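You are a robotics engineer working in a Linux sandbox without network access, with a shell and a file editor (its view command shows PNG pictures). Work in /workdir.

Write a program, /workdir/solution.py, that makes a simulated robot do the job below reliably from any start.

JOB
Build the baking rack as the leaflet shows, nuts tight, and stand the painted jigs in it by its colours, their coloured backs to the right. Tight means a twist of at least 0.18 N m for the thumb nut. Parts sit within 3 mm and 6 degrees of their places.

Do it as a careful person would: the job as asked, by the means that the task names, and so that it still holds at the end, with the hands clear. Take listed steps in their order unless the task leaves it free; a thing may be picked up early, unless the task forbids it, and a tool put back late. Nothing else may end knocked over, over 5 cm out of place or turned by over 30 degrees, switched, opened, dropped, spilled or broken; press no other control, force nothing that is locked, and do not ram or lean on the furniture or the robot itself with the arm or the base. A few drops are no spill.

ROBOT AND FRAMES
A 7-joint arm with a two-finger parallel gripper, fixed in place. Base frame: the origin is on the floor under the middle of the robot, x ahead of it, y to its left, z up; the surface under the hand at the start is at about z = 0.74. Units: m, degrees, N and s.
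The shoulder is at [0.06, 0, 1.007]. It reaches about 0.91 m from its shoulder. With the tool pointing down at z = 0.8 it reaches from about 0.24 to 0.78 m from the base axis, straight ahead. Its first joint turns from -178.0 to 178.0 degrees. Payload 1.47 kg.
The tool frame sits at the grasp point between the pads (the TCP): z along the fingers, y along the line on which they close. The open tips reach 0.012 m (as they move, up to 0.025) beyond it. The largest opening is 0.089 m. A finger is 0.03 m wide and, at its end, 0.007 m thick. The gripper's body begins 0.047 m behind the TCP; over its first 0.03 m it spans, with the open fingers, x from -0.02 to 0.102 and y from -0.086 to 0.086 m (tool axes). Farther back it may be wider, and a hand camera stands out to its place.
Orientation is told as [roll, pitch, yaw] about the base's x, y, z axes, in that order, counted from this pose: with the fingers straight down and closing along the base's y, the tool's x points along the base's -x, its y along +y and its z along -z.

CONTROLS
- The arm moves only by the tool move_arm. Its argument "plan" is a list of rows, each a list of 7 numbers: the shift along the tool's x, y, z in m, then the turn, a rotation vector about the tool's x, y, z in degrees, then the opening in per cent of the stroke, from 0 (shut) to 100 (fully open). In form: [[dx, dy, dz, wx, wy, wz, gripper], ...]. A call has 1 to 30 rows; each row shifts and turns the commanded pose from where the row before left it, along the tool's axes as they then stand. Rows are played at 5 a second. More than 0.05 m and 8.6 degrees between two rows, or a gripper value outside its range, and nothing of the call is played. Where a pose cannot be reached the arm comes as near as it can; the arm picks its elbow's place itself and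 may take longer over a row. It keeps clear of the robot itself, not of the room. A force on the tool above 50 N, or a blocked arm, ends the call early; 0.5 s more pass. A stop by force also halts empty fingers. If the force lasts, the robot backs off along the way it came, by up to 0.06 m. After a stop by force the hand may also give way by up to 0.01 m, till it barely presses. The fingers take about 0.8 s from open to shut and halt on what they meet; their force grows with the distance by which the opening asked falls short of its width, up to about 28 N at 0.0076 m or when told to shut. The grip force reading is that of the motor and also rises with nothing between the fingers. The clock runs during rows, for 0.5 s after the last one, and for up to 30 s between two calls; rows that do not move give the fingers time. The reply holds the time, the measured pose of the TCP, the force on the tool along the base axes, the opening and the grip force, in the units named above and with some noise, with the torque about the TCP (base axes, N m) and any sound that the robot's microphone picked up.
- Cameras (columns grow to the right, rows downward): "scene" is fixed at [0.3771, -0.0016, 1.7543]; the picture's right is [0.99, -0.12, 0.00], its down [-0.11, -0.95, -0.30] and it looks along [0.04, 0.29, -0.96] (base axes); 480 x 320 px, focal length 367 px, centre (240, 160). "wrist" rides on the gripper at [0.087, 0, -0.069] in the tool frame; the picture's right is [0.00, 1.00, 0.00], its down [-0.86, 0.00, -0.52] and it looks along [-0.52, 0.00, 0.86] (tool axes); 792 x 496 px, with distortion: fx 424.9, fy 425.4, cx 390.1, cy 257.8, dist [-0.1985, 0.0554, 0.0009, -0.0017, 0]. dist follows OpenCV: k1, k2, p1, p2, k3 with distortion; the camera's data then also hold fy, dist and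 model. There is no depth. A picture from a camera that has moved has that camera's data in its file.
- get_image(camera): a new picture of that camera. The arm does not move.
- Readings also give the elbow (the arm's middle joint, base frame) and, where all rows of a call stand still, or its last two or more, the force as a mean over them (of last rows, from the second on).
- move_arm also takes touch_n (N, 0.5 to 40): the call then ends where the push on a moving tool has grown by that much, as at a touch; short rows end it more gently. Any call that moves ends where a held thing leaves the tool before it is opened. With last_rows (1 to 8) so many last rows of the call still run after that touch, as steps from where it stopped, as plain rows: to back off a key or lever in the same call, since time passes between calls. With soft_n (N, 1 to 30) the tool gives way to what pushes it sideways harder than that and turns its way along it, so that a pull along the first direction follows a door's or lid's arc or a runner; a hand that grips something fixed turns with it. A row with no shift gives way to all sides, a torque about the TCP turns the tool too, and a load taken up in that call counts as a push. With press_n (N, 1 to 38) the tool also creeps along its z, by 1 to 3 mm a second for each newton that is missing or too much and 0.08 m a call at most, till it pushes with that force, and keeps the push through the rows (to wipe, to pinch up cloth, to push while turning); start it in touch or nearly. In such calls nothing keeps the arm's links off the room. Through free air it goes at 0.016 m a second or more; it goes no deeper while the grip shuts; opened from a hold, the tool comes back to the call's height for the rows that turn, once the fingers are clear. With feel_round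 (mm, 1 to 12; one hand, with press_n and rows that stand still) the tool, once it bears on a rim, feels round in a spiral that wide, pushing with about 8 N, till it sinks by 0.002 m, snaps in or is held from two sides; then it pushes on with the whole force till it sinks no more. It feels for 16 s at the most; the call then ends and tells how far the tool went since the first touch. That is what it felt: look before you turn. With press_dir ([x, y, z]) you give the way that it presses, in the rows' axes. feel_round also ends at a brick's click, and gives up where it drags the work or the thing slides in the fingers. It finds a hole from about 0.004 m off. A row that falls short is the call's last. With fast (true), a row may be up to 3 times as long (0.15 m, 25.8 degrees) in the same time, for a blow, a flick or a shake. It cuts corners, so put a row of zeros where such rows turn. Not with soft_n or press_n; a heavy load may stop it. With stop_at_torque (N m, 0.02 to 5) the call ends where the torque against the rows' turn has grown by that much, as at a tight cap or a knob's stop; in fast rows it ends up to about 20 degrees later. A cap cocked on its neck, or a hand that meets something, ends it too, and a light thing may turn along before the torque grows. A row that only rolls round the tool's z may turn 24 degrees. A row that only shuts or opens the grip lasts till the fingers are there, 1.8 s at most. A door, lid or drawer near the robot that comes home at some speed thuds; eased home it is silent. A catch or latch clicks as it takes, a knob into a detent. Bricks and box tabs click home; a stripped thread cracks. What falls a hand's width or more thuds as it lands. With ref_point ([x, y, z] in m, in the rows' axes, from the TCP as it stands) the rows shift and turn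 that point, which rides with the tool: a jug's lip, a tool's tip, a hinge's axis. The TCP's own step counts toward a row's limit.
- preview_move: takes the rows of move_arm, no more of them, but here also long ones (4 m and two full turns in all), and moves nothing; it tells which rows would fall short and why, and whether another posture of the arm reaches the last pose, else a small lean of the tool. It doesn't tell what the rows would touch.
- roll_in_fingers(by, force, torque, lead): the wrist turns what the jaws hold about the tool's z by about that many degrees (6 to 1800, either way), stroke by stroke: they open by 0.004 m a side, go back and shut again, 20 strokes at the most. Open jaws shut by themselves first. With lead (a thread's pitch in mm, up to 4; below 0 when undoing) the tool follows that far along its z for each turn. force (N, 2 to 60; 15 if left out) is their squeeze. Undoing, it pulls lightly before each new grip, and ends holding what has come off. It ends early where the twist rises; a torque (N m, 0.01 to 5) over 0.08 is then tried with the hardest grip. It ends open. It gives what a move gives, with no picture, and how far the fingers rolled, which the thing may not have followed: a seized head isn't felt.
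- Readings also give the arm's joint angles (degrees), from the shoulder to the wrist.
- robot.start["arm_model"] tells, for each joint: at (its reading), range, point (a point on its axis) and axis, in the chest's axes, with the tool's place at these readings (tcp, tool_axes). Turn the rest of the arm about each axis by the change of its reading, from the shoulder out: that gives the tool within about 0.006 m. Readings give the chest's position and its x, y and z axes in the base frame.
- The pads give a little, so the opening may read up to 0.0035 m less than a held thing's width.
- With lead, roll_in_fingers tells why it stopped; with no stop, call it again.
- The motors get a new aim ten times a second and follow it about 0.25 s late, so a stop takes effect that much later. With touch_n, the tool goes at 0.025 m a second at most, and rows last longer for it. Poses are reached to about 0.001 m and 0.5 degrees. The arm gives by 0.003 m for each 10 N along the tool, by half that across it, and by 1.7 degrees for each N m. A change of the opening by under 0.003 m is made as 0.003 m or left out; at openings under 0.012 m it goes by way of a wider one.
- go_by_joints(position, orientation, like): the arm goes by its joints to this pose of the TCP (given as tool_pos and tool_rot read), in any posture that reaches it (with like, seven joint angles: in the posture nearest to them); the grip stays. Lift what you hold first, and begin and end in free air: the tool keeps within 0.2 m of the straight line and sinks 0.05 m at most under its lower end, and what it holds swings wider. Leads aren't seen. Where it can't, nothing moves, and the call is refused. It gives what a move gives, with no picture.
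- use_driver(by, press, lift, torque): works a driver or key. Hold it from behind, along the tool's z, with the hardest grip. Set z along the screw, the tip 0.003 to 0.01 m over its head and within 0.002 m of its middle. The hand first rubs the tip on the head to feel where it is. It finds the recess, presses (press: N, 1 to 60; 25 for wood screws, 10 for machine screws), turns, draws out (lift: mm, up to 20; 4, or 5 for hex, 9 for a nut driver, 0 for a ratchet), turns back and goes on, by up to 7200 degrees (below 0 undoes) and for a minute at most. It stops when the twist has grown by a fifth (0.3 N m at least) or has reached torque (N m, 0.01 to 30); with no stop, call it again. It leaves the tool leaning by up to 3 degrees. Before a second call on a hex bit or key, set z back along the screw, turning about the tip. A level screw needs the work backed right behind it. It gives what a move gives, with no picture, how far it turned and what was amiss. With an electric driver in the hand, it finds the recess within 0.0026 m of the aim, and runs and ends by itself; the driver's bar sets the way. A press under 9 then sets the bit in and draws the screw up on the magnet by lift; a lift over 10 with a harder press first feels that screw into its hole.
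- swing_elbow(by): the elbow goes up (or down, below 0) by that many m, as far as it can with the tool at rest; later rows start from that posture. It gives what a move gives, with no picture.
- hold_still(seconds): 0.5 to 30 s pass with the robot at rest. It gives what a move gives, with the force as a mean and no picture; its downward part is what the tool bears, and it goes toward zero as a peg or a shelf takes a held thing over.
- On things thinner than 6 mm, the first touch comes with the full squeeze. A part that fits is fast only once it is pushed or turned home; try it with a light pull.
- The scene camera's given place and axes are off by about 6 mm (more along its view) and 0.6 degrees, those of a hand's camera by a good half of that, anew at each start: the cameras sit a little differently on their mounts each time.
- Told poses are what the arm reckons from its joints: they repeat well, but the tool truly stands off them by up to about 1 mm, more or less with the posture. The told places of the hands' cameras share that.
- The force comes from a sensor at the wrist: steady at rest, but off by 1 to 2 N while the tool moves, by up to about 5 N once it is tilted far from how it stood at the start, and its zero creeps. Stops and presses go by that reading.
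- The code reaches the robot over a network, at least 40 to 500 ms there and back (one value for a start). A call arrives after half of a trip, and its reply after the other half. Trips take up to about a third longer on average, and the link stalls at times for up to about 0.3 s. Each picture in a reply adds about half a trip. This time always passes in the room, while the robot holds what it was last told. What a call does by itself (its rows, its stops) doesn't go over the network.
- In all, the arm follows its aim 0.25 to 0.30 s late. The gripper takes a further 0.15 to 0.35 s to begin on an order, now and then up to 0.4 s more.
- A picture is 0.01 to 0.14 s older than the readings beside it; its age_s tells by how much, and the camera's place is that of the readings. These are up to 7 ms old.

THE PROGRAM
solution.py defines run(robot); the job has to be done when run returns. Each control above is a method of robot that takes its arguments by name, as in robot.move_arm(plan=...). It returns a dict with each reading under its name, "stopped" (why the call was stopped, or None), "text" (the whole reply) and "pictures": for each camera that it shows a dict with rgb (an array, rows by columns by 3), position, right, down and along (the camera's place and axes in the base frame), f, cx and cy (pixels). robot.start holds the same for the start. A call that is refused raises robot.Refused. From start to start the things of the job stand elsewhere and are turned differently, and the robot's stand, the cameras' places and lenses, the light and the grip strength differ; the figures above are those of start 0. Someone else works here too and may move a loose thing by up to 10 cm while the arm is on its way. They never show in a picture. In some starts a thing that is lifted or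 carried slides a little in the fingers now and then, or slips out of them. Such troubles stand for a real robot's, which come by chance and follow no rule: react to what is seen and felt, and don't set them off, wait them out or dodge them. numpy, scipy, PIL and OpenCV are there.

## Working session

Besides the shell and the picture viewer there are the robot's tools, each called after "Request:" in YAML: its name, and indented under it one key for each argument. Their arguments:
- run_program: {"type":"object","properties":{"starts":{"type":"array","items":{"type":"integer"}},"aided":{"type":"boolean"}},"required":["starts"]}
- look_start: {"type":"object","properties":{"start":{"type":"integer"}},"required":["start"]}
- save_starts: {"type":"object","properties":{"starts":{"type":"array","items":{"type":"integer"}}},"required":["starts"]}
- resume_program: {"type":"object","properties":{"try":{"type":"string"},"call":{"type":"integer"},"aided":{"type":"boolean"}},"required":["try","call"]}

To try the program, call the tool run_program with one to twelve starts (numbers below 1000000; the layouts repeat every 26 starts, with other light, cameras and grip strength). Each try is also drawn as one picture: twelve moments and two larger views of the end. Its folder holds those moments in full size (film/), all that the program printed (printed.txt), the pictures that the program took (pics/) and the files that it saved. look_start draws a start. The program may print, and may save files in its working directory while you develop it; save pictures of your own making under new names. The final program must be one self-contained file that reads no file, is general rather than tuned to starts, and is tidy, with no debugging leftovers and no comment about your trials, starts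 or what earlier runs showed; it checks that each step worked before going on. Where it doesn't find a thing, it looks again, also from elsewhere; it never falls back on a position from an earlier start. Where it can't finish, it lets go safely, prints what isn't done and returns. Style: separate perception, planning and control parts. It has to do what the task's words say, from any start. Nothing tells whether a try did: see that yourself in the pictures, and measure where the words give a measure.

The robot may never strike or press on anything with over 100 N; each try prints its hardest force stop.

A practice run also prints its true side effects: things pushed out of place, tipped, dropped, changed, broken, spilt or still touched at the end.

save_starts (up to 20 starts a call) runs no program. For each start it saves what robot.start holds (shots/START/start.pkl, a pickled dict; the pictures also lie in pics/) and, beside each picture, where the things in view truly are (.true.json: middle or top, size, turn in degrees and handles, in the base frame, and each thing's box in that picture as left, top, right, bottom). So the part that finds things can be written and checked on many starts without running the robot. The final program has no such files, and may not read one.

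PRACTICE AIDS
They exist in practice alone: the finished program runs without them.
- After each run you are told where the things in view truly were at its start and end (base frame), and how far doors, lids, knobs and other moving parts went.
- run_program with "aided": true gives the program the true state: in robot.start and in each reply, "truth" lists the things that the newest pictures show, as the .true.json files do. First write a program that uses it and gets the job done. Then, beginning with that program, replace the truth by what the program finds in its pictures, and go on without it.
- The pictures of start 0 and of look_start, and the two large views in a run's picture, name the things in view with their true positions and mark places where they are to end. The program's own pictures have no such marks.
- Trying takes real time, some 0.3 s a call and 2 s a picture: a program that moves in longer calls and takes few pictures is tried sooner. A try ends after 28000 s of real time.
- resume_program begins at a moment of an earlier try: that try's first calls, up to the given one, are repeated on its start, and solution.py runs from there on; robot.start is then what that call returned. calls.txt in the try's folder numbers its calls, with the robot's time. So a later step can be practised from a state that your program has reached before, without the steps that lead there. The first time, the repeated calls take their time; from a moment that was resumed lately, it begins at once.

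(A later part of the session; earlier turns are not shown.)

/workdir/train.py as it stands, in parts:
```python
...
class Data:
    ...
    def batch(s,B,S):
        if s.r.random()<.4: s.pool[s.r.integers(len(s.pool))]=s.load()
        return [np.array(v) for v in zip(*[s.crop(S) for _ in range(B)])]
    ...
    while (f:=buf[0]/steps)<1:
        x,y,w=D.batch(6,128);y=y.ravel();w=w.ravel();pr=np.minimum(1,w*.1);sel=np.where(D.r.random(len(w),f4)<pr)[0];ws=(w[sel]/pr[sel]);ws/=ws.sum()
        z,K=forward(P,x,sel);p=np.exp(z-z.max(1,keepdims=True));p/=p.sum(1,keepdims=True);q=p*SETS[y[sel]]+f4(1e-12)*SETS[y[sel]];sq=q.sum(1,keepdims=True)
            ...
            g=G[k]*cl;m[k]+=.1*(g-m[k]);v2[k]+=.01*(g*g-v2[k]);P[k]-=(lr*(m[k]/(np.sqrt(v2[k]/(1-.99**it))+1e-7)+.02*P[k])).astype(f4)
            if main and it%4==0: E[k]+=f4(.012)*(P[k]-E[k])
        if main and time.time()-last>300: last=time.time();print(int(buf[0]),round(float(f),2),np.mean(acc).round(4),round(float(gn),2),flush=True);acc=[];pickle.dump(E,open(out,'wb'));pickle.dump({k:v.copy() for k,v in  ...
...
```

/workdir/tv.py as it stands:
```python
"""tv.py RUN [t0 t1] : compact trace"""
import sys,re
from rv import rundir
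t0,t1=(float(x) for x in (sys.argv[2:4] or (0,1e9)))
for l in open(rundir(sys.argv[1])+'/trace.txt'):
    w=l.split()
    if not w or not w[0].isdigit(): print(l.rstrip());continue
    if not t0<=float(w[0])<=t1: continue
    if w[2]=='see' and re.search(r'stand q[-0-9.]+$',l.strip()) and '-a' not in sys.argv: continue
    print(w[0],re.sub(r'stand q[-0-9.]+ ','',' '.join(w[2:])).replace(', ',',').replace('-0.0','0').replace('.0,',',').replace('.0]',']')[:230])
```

```bash
cd /workdir; sed -i 's/D.batch(6,128)/D.batch(3,128)/; s/if s.r.random()<.4: s.pool/if s.r.random()<.25: s.pool/; s/it%4==0: E\[k\]+=f4(.012)/it%4==0: E[k]+=f4(.008)/' train.py; nohup nice -n 19 python train.py net4.pkl 330000 0.0012 net3.pkl > train4.log 2>&1 &
cat oracle.py | head -80; cat src/50_reach.py | sed -n 1,287p
```

```text
from scipy.optimize import linear_sum_assignment
_SH={'stand':STAND,'bar':BAR,'holder':HOLDER,'board':PEG_BOARD,'board2':OTHER_BOARD,'leaflet':LEAFLET,'short':SHORT_SPACER,'long':LONG_SPACER,'nut':NUT}
def mid(t): return apply(t.pose,(0,0,{BAR:.014,STAND:.039}.get(t.shape,0)))
def tname(t): return {BAR:'slotted bar',STAND:'baking stand',NUT:'thumb nut'}.get(t.shape,t.name.replace('jig','bait fish jig'))
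def truth_of(part):
    sc=_W[0].scene;a=[t for t in sc.things if t.name==part.name];b=[t for t in _TR[0] if t['name']==tname(part)]
    if not b: return None
    i,j=linear_sum_assignment([[np.sqrt(distance(mid(t),u['centre'])) for u in b] for t in a])
    return next((b[y] for x,y in zip(i,j) if a[x] is part),None)
_fs=Scout.first_survey
def _ofs(w):
    _fs(w);sc=w.scene;A=pickle.load(open('/workdir/fit2.pkl','rb'))
    tb=[np.array(t['centre']) for t in _TR[0] if t['name'] in('slotted bar','baking stand')]
    i=min(A,key=lambda i:sum(min(distance(T[:2,3],c[:2]) for c in tb) for k,T,s in A[i] if k in('bar','stand')))
    th=[Thing(_SH.get(k,JIG),T.copy(),'' if k in _SH else k) for k,T,s in A[i] if not(k=='nut' and s<.45)]
    L=[t for t in th if t.shape is LEAFLET][0];th.append(Thing(LEAFLET,L.pose@pose(p=(.62,0,0))))
    sc.things=th;sc.stand=sc.all(STAND)[0];sc.table=float(np.mean([t.pose[2,3] for t in th if t.shape in(STAND,BAR,HOLDER)]))
    for t in th:
        if t.shape in SMALL_PARTS and t.shape is not JIG: sc.settle(t)
    sc.lost=sc.missing();tr('ORACLE layout',i,'table %.1f'%(sc.table*1e3),[(t.name,round(distance(mid(t),u['centre'])*1e3,1)) for t in th if (u:=truth_of(t)) and distance(mid(t),u['centre'])>1.5e-3])
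    _ON[0]=1
Scout.first_survey=_ofs;_ON=[0]
_fp=Scene.follow_part
def _ofp(sc,part,views):
    if not _ON[0]: return _fp(sc,part,views)
    u=truth_of(part);part.quality=1
    if u is None and (part.handled==0 or part.tight) or u and distance(mid(part),u['centre'])<1.6e-3 and(part.shape is not JIG or abs((heading(part.pose[:3,0])-u['yaw']+180)%360-180)<3 and abs(angle_between(part.pose[:3,2],Z)-u['tilt'])<4):
        part.views=part.views or views[:2];return False
    if u is None: return _fp(sc,part,views)
    old=part.pose;start=shifted(old,u['centre']-mid(part));B=Blocks(sc.others(part));V=nearest_views(views,np.array(u['centre']),B,4);part.pose=start
    if part.shape is JIG:
        O=jig_options(u,old)
        if O: part.pose=max(O,key=lambda T:(fit(V,JIG,T,trust(.0005,3),(5,3),B)[1].quality if V else 0)+.1*(turn_between(T,old)<15))
        if O and V and not is_upright(part): part.pose=tpose(u,fit(V,JIG,part.pose,trust(.0005,2),(5,3),B)[0],trust(.01,3))[0]
    elif V:
        fits=[fit(V,part.shape,start,blocks=B)]+([search_pose(V,part.shape,part.centre,B)] if len(V)>1 else [])
        fits=[f for f in fits if distance(f[0][:3,3],u['centre'])<2e-3 and abs(abs(f[0][2,2])-abs(np.cos(np.radians(u['tilt']))))<.2]
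        if fits: part.pose=max(fits,key=lambda f:f[1].quality)[0]
    sc.settle(part);part.pose=shifted(part.pose,u['centre']-mid(part)) if distance(mid(part),u['centre'])>1.9e-3 else part.pose
    part.views=V;return distance(old[:3,3],part.pose[:3,3])>3e-3
Scene.follow_part=_ofp
_fl=Scene.follow_large
def _ofl(sc,t,views):
    u=truth_of(t) if _ON[0] else None
    if not _ON[0]: return _fl(sc,t,views)
    if u is None or distance(mid(t),u['centre'])<1.3e-3 and not(t is sc.stand and t.handled):
        t.views=t.views or views[:1];return False
    if distance(mid(t),u['centre'])>4e-3 and u['tilt']<3:
        y=heading(t.pose[:3,0]);y+=(u['yaw']-y+90)%180-90;sc.move_large(t,flat_pose(*u['centre'][:2],t.pose[2,3]+u['centre'][2]-mid(t)[2],y));_fl(sc,t,views);return True
    return _fl(sc,t,views)
Scene.follow_large=_ofl
_lm=Scene.look_for_more
def _olm(sc,views):
    if not _ON[0] or sc.missing()>sc.lost or len(sc.all(NUT))<4: _lm(sc,views)
Scene.look_for_more=_olm
_fh2=find_hold
def find_hold(view,shape,hold):
    h,q=_fh2(view,shape,hold);w=_W[0];w.held.pose=view.tool@inverse(hold);u=truth_of(w.held)
    if u is None: return (h if q>.55 else hold),q
    if shape is JIG:
        T,c=held_pose(u,view.tool,hold);A,B=view.tool@inverse(hold),view.tool@inverse(h);ax=view.tool[:3,:3].T
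        tr('      true',mmv(ax@(apply(T,JIG_HOOK)-apply(A,JIG_HOOK))),round(turn_between(T,A)),'seen',mmv(ax@(apply(T,JIG_HOOK)-apply(B,JIG_HOOK))),round(turn_between(T,B)),'c%.0f'%c)
        return (hold if turn_between(T,A)<5 and distance(T[:3,3],A[:3,3])<2.5e-3 else inverse(T)@view.tool),q
    e0=u['centre']-mid(w.held);e1=u['centre']-mid(replace(w.held,pose=view.tool@inverse(h)))
    tr('      true',mmv(e0),mmv(e1),u['tilt'],round(angle_between(w.held.pose[:3,2],Z)))
    if np.linalg.norm(e0)<2e-3: return hold,q
    if np.linalg.norm(e1)<2e-3: return h,q
    return inverse(shifted(w.held.pose,e0))@view.tool,q
_rec=Worker.recover
def _orec(w):
    if w.held and w.arm.width<6e-3 and truth_of(w.held): w.held=None
    _rec(w)
Worker.recover=_orec
# ======================================================================================
# Planning: where the arm can be
# ======================================================================================

FULL_OPENING = 0.0888
WRIST_SETBACK, WRIST_OFFSET = 0.247, 0.076        # of the wrist: behind the TCP, and from the tool's axis
EASY_REACH = 0.688                                # from the shoulder, for a hand that points straight down


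class Kinematics:
    """The arm's joints, from the model that the robot gives. All methods take many postures."""

    FREE = [0, 1, 3, 4, 5, 6]                     # the third joint is chosen, not solved for

    def __init__(self, start):
        model = start["arm_model"]
        chest = pose(np.array(start["chest axes"]).T, start["chest position"])
        self.home, self.limits = np.array(model["at"]), np.array(model["range"])
        self.points = apply(chest, model["point"])
        self.axes = unit(model["axis"]) @ chest[:3, :3].T
        self.tool = chest @ pose(axes_from(model["tool_axes"][2], model["tool_axes"][0]), model["tcp"])
        self.shoulder = self.points[1]
        self.known_postures = {}
        self.refused = []                         # postures that the arm did not get to
        self.span = distance(self.points[1], self.points[3]) + distance(self.points[3], self.points[5])

    def forward(self, postures):
        """The tool's poses, and a point on each joint's axis and its direction."""
        angles = np.radians(postures - self.home)[..., None, None]
        skews = np.cross(np.eye(3), self.axes[:, None])
        steps = np.tile(np.eye(4), (len(postures), 7, 1, 1))
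        steps[..., :3, :3] += np.sin(angles) * skews + (1 - np.cos(angles)) * (skews @ skews)
        steps[..., :3, 3] = self.points - (steps[..., :3, :3] @ self.points[..., None])[..., 0]
        for k in range(1, 7):
            steps[:, k] = steps[:, k - 1] @ steps[:, k]
        points = (steps[..., :3, :3] @ self.points[..., None])[..., 0] + steps[..., :3, 3]
        return steps[:, 6] @ self.tool, points, (steps[..., :3, :3] @ self.axes[..., None])[..., 0]

    def solve(self, target, seeds, rounds=22):
        """The postures near the seeds that put the tool on the target, and which of them do."""
        postures = np.array(seeds, float)
        for _ in range(rounds):
            tools, points, axes = self.forward(postures)
            turn = target[:3, :3] @ tools[:, :3, :3].transpose(0, 2, 1)
            angle = np.arccos(np.clip((np.einsum("nii->n", turn) - 1) / 2, -1, 1))
            turn = unit((turn - turn.transpose(0, 2, 1))[:, (2, 0, 1), (1, 2, 0)]) * angle[:, None]
            error = np.hstack([target[:3, 3] - tools[:, :3, 3], 0.25 * turn])
            slopes = np.dstack([np.cross(axes, tools[:, None, :3, 3] - points), 0.25 * axes])[:, self.FREE]
            if np.abs(error).max() < 0.02 * MM:
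                break
            step = np.linalg.solve(slopes @ slopes.transpose(0, 2, 1) + 1e-4 * np.eye(6),
                                   slopes @ error[..., None])[..., 0]
            step *= np.minimum(1, 0.5 / (np.abs(step).max(axis=1, keepdims=True) + 1e-9))
            postures[:, self.FREE] += np.degrees(step)
            postures = (postures + 180) % 360 - 180
        valid = (np.linalg.norm(error, axis=1) < 0.5 * MM) & (self.slack(postures).min(axis=1) > 3)
        return postures, valid

    def slack(self, postures):
        return np.minimum(postures - self.limits[:, 0], self.limits[:, 1] - postures)

    def tool_at(self, posture):
        return self.forward(posture[None])[0][0]

    def postures_near(self, target):
        """As `postures`, but for any target close to this one."""
        key = (*np.round(target[:3, :3] * 8).ravel(), *np.round(target[:3, 3] / 0.025))
        if key not in self.known_postures:
            self.known_postures[key] = self.postures(target)[:4]
        return self.known_postures[key]

    def postures(self, target, swivels=(0, 30, -30, 60, -60)):
        """Postures that reach the target, each with a cost, the easiest first."""
        if distance(apply(target, -WRIST_SETBACK * Z), self.shoulder) > self.span + WRIST_OFFSET:
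            return []
        bearing = heading(target[:3, 3] - self.shoulder)
        seeds = [(bearing - swivel / 2, 15, swivel, 95, roll, bend, spin)
                 for swivel in swivels
                 for roll, bend in ((0, 70), (80, 60), (-80, 60), (0, -30)) for spin in (-90, 90)]
        postures, valid = self.solve(target, seeds)
        postures = postures[valid][np.unique(np.round(postures[valid] / 3), axis=0, return_index=True)[1]]
        costs = ((postures[:, 2] / 60) ** 2 + (postures[:, 4] / 90) ** 2 + (postures[:, 6] / 200) ** 2
                 + (np.maximum(0, 1 - self.slack(postures) / 25) ** 2).sum(axis=1) * 3
                 + np.maximum(0, 1 - postures[:, 3] / 45) * 3 + np.maximum(0, postures[:, 3] - 148) / 12
                 + (postures[:, 1] < -60) * 2)
        return [(costs[k], postures[k]) for k in np.argsort(costs)]

    def undersides(self, postures):
        """Points on the underside of the links beyond the upper arm."""
        _, points, axes = self.forward(postures)
        elbow, wrist = points[:, 3], points[:, 5]
        balls = [elbow + share * (wrist - elbow) for share in (0, 0.2, 0.4)]
        balls += [wrist - back * axes[:, 4] for back in (0.05, 0.1, 0.16, 0.22)]
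        balls += [wrist + side * axes[:, 5] for side in (-0.025, 0.025)]
        ball = np.vstack([circle(60, 0, count=10), circle(44, -44, count=8), [(0, 0, -62)]]) * MM
        return (np.stack(balls, axis=1)[:, :, None] + ball).reshape(-1, 3)


def block_points(blocks, spacing):
    """Points all over blocks that are given by their x, y and z ranges in millimetres."""
    points = []
    for ranges in np.reshape(blocks, (-1, 3, 2)):
        steps = [np.linspace(low, high, int(abs(high - low) / spacing) + 2) for low, high in ranges]
        grid = np.stack(np.meshgrid(*steps), axis=-1).reshape(-1, 3)
        points.append(grid[(grid[..., None] == ranges).any(axis=(1, 2))] * MM)
    return np.vstack(points)


@dataclass
class Hand:
    """Points on the hand, in the tool's frame: close together on the fingers, fewer on the rest."""
    corners: np.ndarray
    fingers: np.ndarray
    rest: np.ndarray

    def holding(self, points):
        return Hand(self.corners, self.fingers, np.vstack([self.rest, thinned(points, 8 * MM)]))

    def lowest(self, tool):
        return min(apply(tool, points)[:, 2].min() for points in (self.corners, self.rest))


@functools.lru_cache(64)
def hand_between(narrow, wide, margin=0):
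    """The hand with its fingers anywhere between two openings, `margin` millimetres stouter."""
    inner, outer = narrow / 2 / MM, wide / 2 / MM + margin
    tip, root = fingertip(narrow) / MM, fingertip(wide) / MM
    rest = [(-23, 23, -52, 52, -80, -36), (-38, 38, -52, 52, -150, -72),                 # body
            (-57, -30, -19, 19, -112, -73), (-43, 43, -43, 43, -292, -145),
            (76, 112, -22, 22, -94, -56), (32, 92, -19, 19, -125, -87),                  # camera
            (-18, 18, -outer - 45, outer + 45, -90, root - 53)]                          # linkage
    pads, fingers = [], []
    for side in (1, -1):
        pads.append((-15 - margin, 15 + margin, side * inner, side * (outer + 7.6), root - 38, tip))
        fingers += [(-11 - margin, 11 + margin, side * (inner + 7), side * (outer + 13), root - 38, root - 14),
                    (-19 - margin, 19 + margin, side * (inner + 2), side * (outer + 25), root - 56, root - 35)]
    return Hand(block_points(pads + fingers, 100),
                np.vstack([block_points(pads, 3.5), block_points(fingers, 6)]), block_points(rest, 14))


ROBOT_FOOT = Shape("robot's foot").block(75, 75, 300, 330, 0).finish(8)


class Terrain:
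    """The height of all things, seen from above. What is clear of it can be reached from above."""

    def __init__(self, things, table, robot):
        foot = Thing(ROBOT_FOOT, pose(p=(*robot[:2], table)))
        points = np.vstack([thing.skin for thing in [*things, foot]])
        self.origin = points[:, :2].min(axis=0) - 12 * MM
        self.size = ((points[:, :2].max(axis=0) - self.origin) / MM + 12).astype(np.int32)   # in millimetres
        heights = np.full(self.size.prod(), table, np.float32)
        np.maximum.at(heights, self.cells(points), points[:, 2].astype(np.float32))
        self.fine, self.coarse = (
            cv2.dilate(heights.reshape(self.size[::-1]), cv2.getStructuringElement(cv2.MORPH_ELLIPSE, size))
            .ravel() for size in ((4, 4), (15, 15)))

    def cells(self, points):
        column, row = (np.clip((points[..., k] - self.origin[k]) / MM, 0, self.size[k] - 1).astype(np.int32)
                       for k in (0, 1))
        return row * self.size[0] + column

    def height_at(self, points):
        return self.fine[self.cells(points)]

    def gaps(self, poses, points, heights):
        """For each pose, the least height of the points over the terrain."""
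        placed = points @ poses[:, :3, :3].transpose(0, 2, 1) + poses[:, None, :3, 3]
        return (placed[..., 2] - heights[self.cells(placed)]).min(axis=1, initial=1)

    def clears(self, tools, hand, gap=0.0):
        """For each pose of the tool, whether the hand is clear of everything."""
        left = np.arange(len(tools))
        for points, heights, least in ((hand.corners, self.fine, 0), (hand.rest, self.coarse, 3 * MM),
                                       (hand.fingers, self.fine, 0)):
            left = left[self.gaps(tools[left], points, heights) > least + gap]
        return np.isin(np.arange(len(tools)), left)


TRAVEL_HEIGHT = 0.145         # over the table, of the lowest point of the hand and of what it holds


@dataclass
class Station:
    """A pose of the tool, and a free pose above it with the posture for that."""
    tool: np.ndarray
    above: np.ndarray
    posture: np.ndarray
    cost: float
    opening: float = 0.0


class Reach:
    """Finds postures and routes among a fixed set of things."""

    def __init__(self, kinematics, things, table):
        self.kinematics, self.table = kinematics, table
        self.terrain = Terrain(things, table, kinematics.shoulder)

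    def links_clear(self, postures):
        points = self.kinematics.undersides(np.array(postures))
        return self.terrain.gaps(np.eye(4)[None], points, self.terrain.coarse)[0] > 0

    def station(self, tool, hand):
        """How to come straight down to this pose from the travel height; None if there is no way."""
        rise = max(0.0, self.table + TRAVEL_HEIGHT - hand.lowest(tool))
        for cost, posture in self.kinematics.postures_near(tool):
            way = [posture]
            for share in (0, 0.3, 0.65, 1):
                solved, valid = self.kinematics.solve(shifted(tool, share * rise * Z), way[-1:], 7)
                if not valid[0] or np.abs(solved[0] - way[-1]).max() > 45:
                    break
                way.append(solved[0])
            else:
                if self.links_clear(way[1:]) and all(np.abs(way[-1] - refused).max() > 12
                                                     for refused in self.kinematics.refused):
                    return Station(tool, shifted(tool, rise * Z), way[-1], cost)
        return None

    def overstretch(self, tools):
        """For each pose of the tool, by how much its wrist is farther off than is easy to reach."""
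        wrists = tools[:, :3, 3] - WRIST_SETBACK * tools[:, :3, 2] - self.kinematics.shoulder
        along = np.einsum("ni,ni->n", wrists, tools[:, :3, 2])
        across = np.linalg.norm(np.cross(wrists, tools[:, :3, 2]), axis=1)
        return np.maximum(0, np.hypot(along, across - WRIST_OFFSET) + WRIST_OFFSET - EASY_REACH)

    def follows(self, station, end, hand):
        """Whether the arm can go on from a station to this pose, and up again."""
        rise = max(0.0, self.table + TRAVEL_HEIGHT - hand.lowest(end))
        way = [station.posture]
        for tool in (station.tool, blend(station.tool, end, 0.5), end, shifted(end, rise * Z)):
            solved, valid = self.kinematics.solve(tool, way[-1:], 10)
            if not valid[0] or np.abs(solved[0] - way[-1]).max() > 60:
                return False
            way.append(solved[0])
        return self.links_clear(way[1:])

    def sweep_clear(self, start, end, hand):
        """Whether the arm may turn all its joints evenly from one posture to the other."""
        postures = np.linspace(start, end, int(np.abs(end - start).max() / 3) + 3)
        tools = self.kinematics.forward(postures)[0]
        gaps = self.terrain.gaps(tools, hand.rest, self.terrain.coarse)
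        lows = np.array([hand.lowest(tool) for tool in tools])
        return (gaps.min() > min(0.03, gaps[0] - 0.004, gaps[-1] - 0.004)
                and lows.min() > min(self.table + TRAVEL_HEIGHT, lows[0], lows[-1]) - 0.012
                and self.links_clear(postures[1:-1]))

    def route(self, start, end, hand):
        """The postures to pass on the way from `start` to `end`; None if no way is clear."""
        if self.sweep_clear(start, end, hand):
            return [end]
        lifts = []
        for posture in (start, end):
            tool = self.kinematics.tool_at(posture)
            inward = unit((self.kinematics.shoulder - tool[:3, 3]) * (1, 1, 0))
            inward *= np.clip(distance(tool[:2, 3], self.kinematics.shoulder[:2]) - 0.42, -0.05, 0.1)
            for up in (0.05, 0.13):
                solved, valid = self.kinematics.solve(shifted(tool, inward + up * Z), [posture])
                lifts.append(list(solved[valid]))
        middle = (start + end) / 2
        middle[1:6] = (-5, 0, 100, 0, 80)
        bows = [list(np.linspace(start, end, count + 2)[1:-1] - (0, back, 0, 0, 0, 0, 0))
                for count, back in ((1, 10), (1, 22), (3, 18), (4, 32))]
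        options = [bows[0], lifts[0], lifts[2], bows[1], lifts[0] + lifts[2], lifts[1] + lifts[3], *bows[2:],
                   [middle], lifts[1] + bows[3] + lifts[3], lifts[1] + [middle] + lifts[3]]
        for option in options:
            way = [start, *option, end]
            if all(self.sweep_clear(a, b, hand) for a, b in zip(way, way[1:])):
                return way[1:]
        return None

    def viewpoints(self, mount, target, span, headroom, blocks):
        """The stations from which the camera looks at the target, with the side that it is on."""
        hand, found = hand_between(FULL_OPENING, FULL_OPENING), []
        for slant, cost in ((31, 0), (14, 0.5), (48, 1)):
            for azimuth in range(0, 360, 30):
                back = rot(Z, azimuth) @ rot(Y, slant) @ Z
                tool = pose(axes_from(-back, np.cross(back, Z)), target + span * back) @ inverse(mount)
                tool = shifted(tool, back / back[2] * max(0, self.table + headroom - hand.lowest(tool)))
                if self.terrain.clears(tool[None], hand, 0.02)[0]:
                    hidden = blocks.hide(apply(tool, mount[:3, 3]), target[None] + 5 * MM * Z)[0]
                    found += [(back, Station(tool, tool, posture, cost + effort + 4 * hidden))
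                              for effort, posture in self.kinematics.postures(tool, (0,))[:1]
                              if self.links_clear([posture])]
            if sum(station.cost < 2.5 for _, station in found) >= 7:
                break
        return found
```

```bash
cd /workdir; for r in 54 58 59 60 63 64 67 72 74 76; do echo == $r; python tv.py 20_$r | grep -E -A9 "PLAN.*(bar)" | grep -E "PLAN|lower|feel|seat|result" | cut -c1-110 | head -14; done 2>&1 | head -130
```

```text
== 54
474 PLAN 2 rear bar :: bar@[-27.1,-94,0.4] up1.00 q1.00 F1>1/0.0 ((0,-1),0) pad[0,12] open9
500 PLAN 2 rear bar :: bar@[36.3,-85.5,0.3] up1.00 q0.56 F1>1/0.1 ((0,-1),0) pad[0,8] open9
540 seat True [0,-0.3,1.2] [-0.2,-0.2,-2.6]
552 result [0,-36,14] q0.20 misfit 0.00
552 PLAN 1 rear bar :: bar@[-17.8,-152.6,0.4] up1.00 q1.00 F1>1/0.0 ((0,-1),0) pad[0,12] open9
590 seat True [-0.1,0.1,0.5] [-0.4,0,-2.4]
602 result [0,36,40] q04 misfit 0.00
602 PLAN 4 rear left nut :: nut@[219.3,-49.8,19.3] up1.00 q1.00 F1>1/-0.1 ((2.7,-1),0) pad[0,8] open9
== 58
385 PLAN 2 rear bar :: bar@[-19.3,147.9,0.4] up1.00 q1.00 F1>1/0.0 ((0,-1),0) pad[0,12] open9
417 seat True [0.2,-0.1,1.1] [0.7,0.3,-2]
427 result [0,36,40] q-0.32 misfit 0.00
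427 PLAN 1 front bar :: bar@[-2.3,220.1,0.5] up1.00 q1.00 F1>1/0.1 ((0,-1),0) pad[0,12] open9
460 seat True [0.3,-0.1,0.9] [0.7,0.2,-2.1]
471 result [0,-36,14] q-0.18 misfit 0.00
471 PLAN 4 rear left nut :: nut@[-208.2,173.8,19.4] up1.00 q1.00 F1>1/-0.1 ((2.7,-1),0) pad[0,8] open9
== 59
421 PLAN 2 rear bar :: bar@[-29.4,-159.4,-0.7] up1.00 q0.79 F1>1/0.0 ((0,-1),0) pad[0,12] open9
457 seat True [-0.4,0.9,6.1] [-4.1,-0.1,5.5]
468 result [1.2,-35,20.2] q0.59 misfit 3.25
468 PLAN 2 rear bar :: bar@[1.2,-35,20.2] up1.00 q0.59 F1>1/0.2 ((0,-1),0) pad[0,12] open9
501 lower short 6.5 [0.3,-0.1,-0.7] onto_studs
509 feel dz-20.0 stopped in row 3: it sank and bears again,or is held from two sides; the commanded pose is no
510 seat True [-1.4,1.4,0.3] [0.3,-0.4,-1.7]
522 result [0,-36,14] q0.09 misfit 0.00
522 PLAN 1 rear bar :: bar@[0,-36,14] up1.00 q0.09 pull42/0.0
533 PLAN 1 rear bar :: bar@[0,-36,14] up1.00 q0.09 pull42/0.0
543 PLAN 1 rear bar :: bar@[0,-36,14] up1.00 q0.09 pull43/0.0
579 PLAN 1 rear bar :: bar@[9.2,-197.7,0] up1.00 q1.00 F1>1/0.1 ((0,-1),0) pad[0,12] open9
659 PLAN 1 rear bar :: None
704 PLAN 1 rear bar :: None
== 60
390 PLAN 2 rear bar :: bar@[17.3,-113.5,0.3] up1.00 q1.00 F1>1/0 ((0,-1),0) pad[0,12] open9
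424 lower short 6.9 [-0.4,0,-2] onto_studs
428 feel dz-13.8 stopped in row 3: it sank and bears again,or is held from two sides; the commanded pose is no
429 lower short 4.1 [-0.4,0.3,-2.4] onto_studs
429 seat True [0.5,-1,4.6] [-0.4,0.3,-2.4]
441 PLAN 1 rear bar :: bar@[0,-36,14] up1.00 q-0.11 pull43/0.0
451 PLAN 1 rear bar :: bar@[0,-36,14] up1.00 q-0.11 pull42/0.0
462 PLAN 1 rear bar :: bar@[0,-36,14] up1.00 q-0.11 pull42/0.0
498 PLAN 1 rear bar :: bar@[45.3,-131.1,0.4] up1.00 q1.00 F1>1/0.0 ((0,-1),0) pad[0,12] open9
533 seat True [0.4,0.5,3.6] [-0.3,-0.4,3.7]
545 result [0,35.3,40] q-0.13 misfit 0.44
545 PLAN 4 rear left nut :: nut@[168.1,42.5,19.8] up1.00 q1.00 T15>15/2.5 ((2.7,-1),15) pad[0,5] open9
== 63
483 PLAN 2 rear bar :: bar@[-6.1,-141.4,0.5] up1.00 q0.62 F1>1/0.1 ((0,-1),0) pad[0,12] open9
514 PLAN 2 rear bar :: bar@[-6.1,-141.4,0.5] up1.00 q0.62 F1>1/0.1 ((0,-1),0) pad[0,12] open9
550 lower short 6.0 [0.8,-1.1,-1.6] onto_studs
550 seat True [0.3,0.2,6.5] [0.8,-1.1,-1.6]
562 result [-0.3,-34.8,21.2] q0.57 misfit 3.59
562 PLAN 2 rear bar :: bar@[-0.3,-34.8,21.2] up1.00 q0.57 F1>1/0.1 ((0,-1),0) pad[0,12] open9
592 lower short 7.4 [-0.2,0.1,-2] onto_studs
598 feel dz-20.3 stopped in row 3: it sank and bears again,or is held from two sides; the commanded pose is no
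599 seat True [1.4,-1.4,0.1] [0.1,-0.8,-2.3]
610 PLAN 1 rear bar :: bar@[0,-36,14] up1.00 q0.58 pull19/0.0
642 PLAN 1 rear bar :: bar@[0,-36,14] up1.00 q0.58 pull9/0.0
673 PLAN 1 rear bar :: bar@[-17.8,-177.6,0.3] up1.00 q0.83 F1>1/0.1 ((0,-1),0) pad[0,12] open9
707 seat True [0.5,0.3,4.6] [-1.9,-2.1,4.8]
719 result [-0.1,36,39.9] q-0.12 misfit 0.17
== 64
847 PLAN 1 front right spacer :: bar@[-16.7,-101.1,-0.6] up1.00 q0.94 T1>1/1.8 ((0,-1),0) pad[0,12] open9
882 seat True [-0.3,0,-0.9] [0.3,-0.7,-1.3]
== 67
314 PLAN 2 rear bar :: bar@[16.6,-117.5,0.2] up1.00 q1.00 F1>1/0.1 ((0,-1),0) pad[0,12] open9
349 seat True [0.4,1,3.4] [-0.4,-1.4,3.2]
361 result [0,-36,14] q0.08 misfit 0.00
361 PLAN 1 rear bar :: bar@[-26.4,-214.7,0.2] up1.00 q1.00 F1>1/1.3 ((0,-1),0) pad[0,12] open9
398 seat True [-0.1,0,0.9] [0.2,0.2,-2.3]
409 result [0,36,40] q-0.28 misfit 0.00
409 PLAN 4 rear left nut :: nut@[189.1,-54.5,19.5] up1.00 q1.00 F1>1/-0.1 ((2.7,-1),0) pad[0,8] open9
== 72
370 PLAN 2 rear bar :: bar@[-20.2,-101.1,0.4] up1.00 q1.00 F1>1/0.0 ((0,-1),0) pad[0,12] open9
403 seat True [0.4,0.2,3.3] [-1.6,-1.6,3.3]
414 result [0,-36,14] q06 misfit 0.00
414 PLAN 1 rear bar :: bar@[0,-36,14] up1.00 q06 pull35/0.0
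424 PLAN 1 rear bar :: bar@[0,-36,14] up1.00 q06 pull34/0.0
434 PLAN 1 rear bar :: bar@[0,-36,14] up1.00 q06 pull34/0.0
466 PLAN 1 rear bar :: bar@[-44.2,-167.6,-0.2] up1.00 q1.00 F1>1/0.0 ((0,-1),0) pad[0,12] open9
497 lower short 7.0 [0.3,-0.8,-1.4] onto_studs
503 feel dz-20.2 stopped in row 3: it sank and bears again,or is held from two sides; the commanded pose is no
503 seat True [2.1,-0.6,-0.3] [0.2,-1,-2.2]
== 74
== 76
335 PLAN 2 rear bar :: bar@[-6.8,-136.6,0.5] up1.00 q1.00 F1>1/0.1 ((0,-1),0) pad[0,12] open9
373 seat True [0.3,-0.1,0.7] [0.3,-0.4,-2.5]
386 result [0,-36,14] q-0.32 misfit 0.00
386 PLAN 1 rear bar :: bar@[0,-36,14] up1.00 q-0.32 pull42/0.0
398 PLAN 1 rear bar :: bar@[0,-36,14] up1.00 q-0.32 pull42/0.0
410 PLAN 1 rear bar :: bar@[0,-36,14] up1.00 q-0.32 pull42/0.0
448 PLAN 1 rear bar :: bar@[15.6,-179.8,0.7] up1.00 q1.00 F1>1/0.1 ((0,-1),0) pad[0,12] open9
487 seat True [0,1,6.8] [-3.6,0.8,5.3]
502 result [-0.2,37,46.4] q0.22 misfit 2.96
502 PLAN 1 rear bar :: bar@[-0.2,37,46.4] up1.00 q0.22 F1>1/0.2 ((0,-1),0) pad[0,12] open9
539 seat True [0.2,0.5,6.1] [-4,0.3,4.4]
553 result [-0.3,36.2,46.4] q0.28 misfit 2.91
553 PLAN 1 rear bar :: bar@[-0.3,36.2,46.4] up1.00 q0.28 F1>1/0.2 ((0,-1),0) pad[0,12] open9
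591 lower short 6.0 [0.2,-0.2,-0.9] onto_studs
```

```bash
cd /workdir; ls runs/020_start76 | head; grep -n -B1 -A1 -E "^ *[0-9]+ .*48[3-8]\." runs/020_start76/calls.txt | cut -c1-400 | head -20; head -3 runs/020_start76/calls.txt | cut -c1-300
```

```text
calls.txt
film
film.png
joints.txt
log.pkl
pics
printed.txt
solution.py
trace.txt
210-210 482.5 s move_arm
211:211 484.6 s move_arm
212:212 485.9 s move_arm
213:213 487.4 s move_arm
214-214 489.8 s move_arm
--
1158-1158 3481.0 s move_arm
1159:1159 3483.8 s move_arm
1160:1160 3485.3 s move_arm
1161:1161 3487.2 s move_arm
1162:1162 3488.7 s move_arm
1163-1163 3490.8 s move_arm
1 2.8 s go_by_joints
2 3.2 s get_image
3 8.3 s go_by_joints
```

```bash
cd /workdir; cat drags.py; python drags.py 20_54 20_58 20_59 20_60 20_63 20_64 20_67 20_72 20_74 20_76 2>&1 | cut -c1-170 | head -70; cat train4.log
```

```text
import rv,re,sys
from sol import *
for r in sys.argv[1:]:
    R=rv.Run(r);L=open(R.d+'/trace.txt').read().split('\n')
    for k,l in enumerate(L):
        if 'PLAN' in l and 'drag' in l:
            t0=float(l.split()[0]);nxt=next(j for j in range(k+1,len(L)) if 'PLAN' in L[j] or 'END' in L[j]);t1=float(L[nxt].split()[0])
            ns=[n for n,e in enumerate(R.log) if t0<e['t']<=t1+1]
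            c=[n for n in ns if R.log[n]['caller']=='confirm']
            if len(c)<2 or ns[-1]==c[1]: continue
            e=R.log[c[1]];T=shifted(e['tool'],-.025*way_out(e['tool'])-.012*Z);tip=apply(T,.025*Z)
            b=min((x for x in e['before'] if 'jig' in x[0]),key=lambda x:distance(apply(x[1],JIG_HEAD),tip))
            a=[x for x in R.log[ns[-1]]['after'] if x[5]==b[5]]
            if not a: continue
            th=Thing(JIG,b[1]);sk=th.skin;near=sk[np.linalg.norm((sk-th.centre)[:,:2],axis=1)<8*MM];top=near[near[:,2]>near[:,2].max()-.4*MM].mean(0)
            mv=apply(a[0][1],JIG_HEAD)-th.centre;want=int(re.search(r'drag(\d+)',l)[1])
            print(r,int(t0),'want',want,'got %.0f'%(np.linalg.norm(mv)*1e3),'spot',(apply(inverse(T),top)[:2]*1e3).round(),'upInTool',T[2,:3].round(2),'dir jig',(b[1][:3,:3].T@unit(mv)).round(1),'dir tool',(T[:3,:3].T@unit(mv)).round(1),'jigz in tool',(T[:3,:3].T@b[1][:3,2]).round(1))
20_54 83 want 36 got 30 spot [-0.  0.] upInTool [-0.  0. -1.] dir jig [ 0.8  0.  -0.6] dir tool [0.4 0.9 0. ] jigz in tool [-1.  -0.3 -0. ]
20_54 2095 want 30 got 29 spot [-1.  1.] upInTool [-0.  0. -1.] dir jig [ 0.9  0.  -0.4] dir tool [-0.7 -0.8 -0. ] jigz in tool [ 1.  -0.3 -0. ]
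20_54 2258 want 78 got 76 spot [-0. -0.] upInTool [-0.  0. -1.] dir jig [-0.4  0.  -0.9] dir tool [1.  0.2 0. ] jigz in tool [-0.8 -0.6 -0. ]
20_58 72 want 64 got 53 spot [-0.  0.] upInTool [-0.  0. -1.] dir jig [ 0.5 -0.   0.9] dir tool [0.9 0.3 0. ] jigz in tool [0.7 0.7 0. ]
20_58 1980 want 22 got 19 spot [-0. -0.] upInTool [-0.01  0.01 -1.  ] dir jig [-0.3  0.1  0.9] dir tool [-0.9 -0.5  0. ] jigz in tool [-0.7 -0.7 -0. ]
20_59 88 want 35 got 32 spot [ 6. -1.] upInTool [ 0.  0. -1.] dir jig [-0.5  0.  -0.9] dir tool [-0.9 -0.5 -0.1] jigz in tool [0.6 0.8 0. ]
20_60 2100 want 14 got 3 spot [1. 0.] upInTool [ 0.  0. -1.] dir jig [0.8 0.4 0.5] dir tool [-0.7  0.6 -0.4] jigz in tool [-1.  -0.3  0. ]
20_63 75 want 22 got 18 spot [-9.  1.] upInTool [ 0. -0. -1.] dir jig [-0.2 -0.   1. ] dir tool [-1.   0.1 -0. ] jigz in tool [-0.9  0.4 -0. ]
20_63 2350 want 36 got 34 spot [-0.  0.] upInTool [-0. -0. -1.] dir jig [-0.4  0.  -0.9] dir tool [ 0.9  0.5 -0. ] jigz in tool [-0.6 -0.8  0. ]
20_63 2504 want 40 got 38 spot [-8.  0.] upInTool [-0.  0. -1.] dir jig [ 0.6  0.  -0.8] dir tool [ 0.3 -1.  -0. ] jigz in tool [ 0.4  0.9 -0. ]
20_64 68 want 64 got 62 spot [-0.  1.] upInTool [-0.  0. -1.] dir jig [ 0.4  0.  -0.9] dir tool [-0.1  1.  -0. ] jigz in tool [-0.3 -1.   0. ]
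20_64 126 want 43 got 36 spot [-0.  0.] upInTool [ 0.  0. -1.] dir jig [-0.4  0.   0.9] dir tool [-0.1 -1.  -0. ] jigz in tool [-0.5 -0.9  0. ]
20_64 158 want 92 got 63 spot [-0.  0.] upInTool [ 0.  0. -1.] dir jig [-0.2 -0.   1. ] dir tool [-0. -1. -0.] jigz in tool [-0.3 -1.  -0. ]
20_64 195 want 38 got 24 spot [-0.  5.] upInTool [-0.  0. -1.] dir jig [-0.5 -0.   0.9] dir tool [-0.4  0.9  0. ] jigz in tool [0.1 1.  0. ]
20_64 228 want 92 got 17 spot [-1.  8.] upInTool [ 0.   -0.26 -0.97] dir jig [0.3 0.  0.9] dir tool [-0.8  0.6 -0.2] jigz in tool [-0.9  0.3 -0.1]
20_67 1497 want 22 got 22 spot [-1.  0.] upInTool [ 0. -0. -1.] dir jig [ 1.   0.  -0.1] dir tool [ 0.1  1.  -0. ] jigz in tool [-1. -0. -0.]
20_67 1808 want 30 got 23 spot [-1.  1.] upInTool [ 0. -0. -1.] dir jig [-0.6  0.2 -0.8] dir tool [ 1.  0. -0.] jigz in tool [-0.8 -0.6 -0. ]
20_67 1856 want 22 got 11 spot [-1.  0.] upInTool [ 0. -0. -1.] dir jig [ 0.2 -0.   1. ] dir tool [-0.9 -0.5 -0. ] jigz in tool [-0.8 -0.7 -0. ]
20_67 1912 want 25 got 25 spot [-1.  1.] upInTool [-0. -0. -1.] dir jig [ 0.8  0.  -0.6] dir tool [ 0.9 -0.4 -0. ] jigz in tool [-0.3  1.  -0. ]
20_67 2150 want 10 got 1 spot [-1.  0.] upInTool [-0. -0. -1.] dir jig [0.8 0.  0.6] dir tool [-1.   0.3 -0. ] jigz in tool [-0.8 -0.6 -0. ]
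20_67 2197 want 36 got 35 spot [-1.  1.] upInTool [ 0.  0. -1.] dir jig [-0.1 -0.   1. ] dir tool [-0.9 -0.5 -0. ] jigz in tool [-0.9 -0.4 -0. ]
20_67 2431 want 45 got 42 spot [10.  0.] upInTool [ 0. -0. -1.] dir jig [-0.6 -0.1 -0.8] dir tool [ 0.2 -1.   0. ] jigz in tool [-0.8  0.6  0. ]
20_72 1583 want 67 got 4 spot [-5.  1.] upInTool [ 0. -0. -1.] dir jig [0.1 0.1 1. ] dir tool [ 0.2 -1.  -0.1] jigz in tool [ 0.3 -0.9 -0. ]
20_72 1627 want 67 got 13 spot [-5. -0.] upInTool [ 0. -0. -1.] dir jig [-0.1 -0.   1. ] dir tool [-0.1 -1.   0. ] jigz in tool [-0.2 -1.   0. ]
20_72 1671 want 45 got 39 spot [-6. -0.] upInTool [-0. -0. -1.] dir jig [-0.1 -0.   1. ] dir tool [-0.4 -0.9  0. ] jigz in tool [-0.4 -0.9  0. ]
20_72 1929 want 30 got 62 spot [2. 0.] upInTool [-0. -0. -1.] dir jig [ 0.4 -0.5 -0.8] dir tool [ 0.2 -0.8  0.5] jigz in tool [ 0.2  1.  -0. ]
20_72 2406 want 36 got 34 spot [ 1. -0.] upInTool [-0.  0. -1.] dir jig [-0.4  0.2 -0.9] dir tool [-0.9 -0.4 -0.1] jigz in tool [0.6 0.8 0.1]
20_72 2605 want 10 got 11 spot [1. 1.] upInTool [-0. -0. -1.] dir jig [ 1. -0. -0.] dir tool [ 0.8 -0.6  0. ] jigz in tool [ 0.6  0.8 -0.1]
20_72 2851 want 35 got 31 spot [ 1. -0.] upInTool [-0. -0. -1.] dir jig [-0.9 -0.  -0.4] dir tool [-0.4  0.9 -0.1] jigz in tool [-0.7 -0.7  0.1]
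20_72 3214 want 78 got 79 spot [-14.   0.] upInTool [ 0.71 -0.   -0.71] dir jig [ 0.1  0.  -1. ] dir tool [-0.7  0.4 -0.7] jigz in tool [ 0.7 -0.5  0.6]
20_72 3390 want 99 got 18 spot [0. 0.] upInTool [-0. -0. -1.] dir jig [ 0.5 -0.   0.9] dir tool [-0.4  0.9 -0.1] jigz in tool [ 0.1  1.  -0.1]
20_72 3438 want 78 got 15 spot [8. 0.] upInTool [ 0. -0. -1.] dir jig [0.4 0.  0.9] dir tool [ 0.4 -0.9 -0. ] jigz in tool [ 0.1 -1.  -0. ]
20_72 3480 want 43 got 38 spot [-7.  0.] upInTool [ 0. -0. -1.] dir jig [0.2 0.  1. ] dir tool [-0.2  1.  -0. ] jigz in tool [ 0.  1. -0.]
20_74 73 want 65 got 10 spot [-6. -1.] upInTool [ 0. -0. -1.] dir jig [0.3 0.1 0.9] dir tool [ 0.7 -0.7  0.1] jigz in tool [ 0.4 -0.9 -0. ]
20_74 135 want 51 got 29 spot [0. 1.] upInTool [-0.  0. -1.] dir jig [-0.2  0.   1. ] dir tool [0.4 0.9 0. ] jigz in tool [ 0.1  1.  -0. ]
20_74 171 want 21 got 12 spot [ 1. -0.] upInTool [ 0.  0. -1.] dir jig [-0.7  0.   0.8] dir tool [1.  0.2 0. ] jigz in tool [ 0.6  0.8 -0. ]
20_74 207 want 22 got 16 spot [0. 0.] upInTool [ 0.  0. -1.] dir jig [-0.4  0.   0.9] dir tool [0.9 0.5 0. ] jigz in tool [ 0.6  0.8 -0. ]
20_74 242 want 10 got 7 spot [ 0. -1.] upInTool [ 0.01  0.   -1.  ] dir jig [0.3 0.  1. ] dir tool [ 0.4 -0.9  0. ] jigz in tool [ 0.1 -1.  -0. ]
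20_74 276 want 10 got 4 spot [1. 0.] upInTool [ 0.  0. -1.] dir jig [-0.8 -0.  -0.7] dir tool [ 0.1 -1.  -0. ] jigz in tool [ 0.7  0.8 -0. ]
20_74 349 want 20 got 14 spot [ 0. -0.] upInTool [-0.  0. -1.] dir jig [-1.   0.  -0.1] dir tool [ 0.8 -0.6 -0. ] jigz in tool [ 0.5  0.9 -0. ]
20_76 2043 want 45 got 19 spot [-15.  -0.] upInTool [ 0.26  0.   -0.97] dir jig [ 0.1  0.  -1. ] dir tool [-0.2 -1.  -0.1] jigz in tool [0.3 0.9 0.1]
20_76 2242 want 60 got 4 spot [-14.  -1.] upInTool [ 0.5   0.   -0.87] dir jig [ 1.   0.2 -0.1] dir tool [0.8 0.5 0.3] jigz in tool [-0.4  0.9 -0.3]
20_76 2301 want 60 got 2 spot [-14.  -1.] upInTool [ 0.5   0.   -0.86] dir jig [ 0.8  0.  -0.6] dir tool [ 0.8 -0.3  0.5] jigz in tool [-0.3  0.9 -0.2]
20_76 2350 want 60 got 3 spot [-14.  -1.] upInTool [ 0.5   0.   -0.87] dir jig [ 1.   0.  -0.2] dir tool [0.7 0.6 0.4] jigz in tool [-0.7  0.6 -0.4]
20_76 2408 want 97 got 91 spot [-14.  -1.] upInTool [ 0.5   0.   -0.87] dir jig [ 0.2 -0.   1. ] dir tool [ 0.1 -1.   0. ] jigz in tool [ 0.3 -1.   0.1]
20_76 2470 want 20 got 6 spot [-14.  -0.] upInTool [ 0.5   0.   -0.87] dir jig [0.2 0.  1. ] dir tool [-0.2 -1.  -0.1] jigz in tool [-0. -1. -0.]
20_76 2527 want 43 got 3 spot [-14.  -1.] upInTool [ 0.5  -0.   -0.86] dir jig [ 1.  -0.   0.1] dir tool [-0.8 -0.3 -0.5] jigz in tool [ 0.2 -1.   0.1]
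20_76 2589 want 10 got 4 spot [-14.  -1.] upInTool [ 0.5   0.   -0.87] dir jig [-0.4 -0.   0.9] dir tool [ 0.1 -1.   0. ] jigz in tool [-0.3 -0.9 -0.2]
20_76 2644 want 43 got 1 spot [-14.  -1.] upInTool [ 0.5  -0.   -0.87] dir jig [0.9 0.1 0.5] dir tool [-0.8 -0.2 -0.5] jigz in tool [-0.3 -0.9 -0.2]
20_76 2703 want 43 got 40 spot [ 0. -7.] upInTool [-0.    0.26 -0.97] dir jig [0.9 0.  0.4] dir tool [ 0.1 -1.  -0.3] jigz in tool [ 1.  -0.3 -0.1]
20_76 2837 want 45 got 3 spot [-15.  -0.] upInTool [ 0.5  -0.   -0.87] dir jig [1.  0.  0.1] dir tool [0.8 0.2 0.5] jigz in tool [-0.1  1.  -0.1]
20_76 2886 want 45 got 37 spot [-14.  -1.] upInTool [ 0.5   0.   -0.87] dir jig [-1.  -0.   0.1] dir tool [-0.4 -0.9 -0.2] jigz in tool [-0.8  0.3 -0.5]
```

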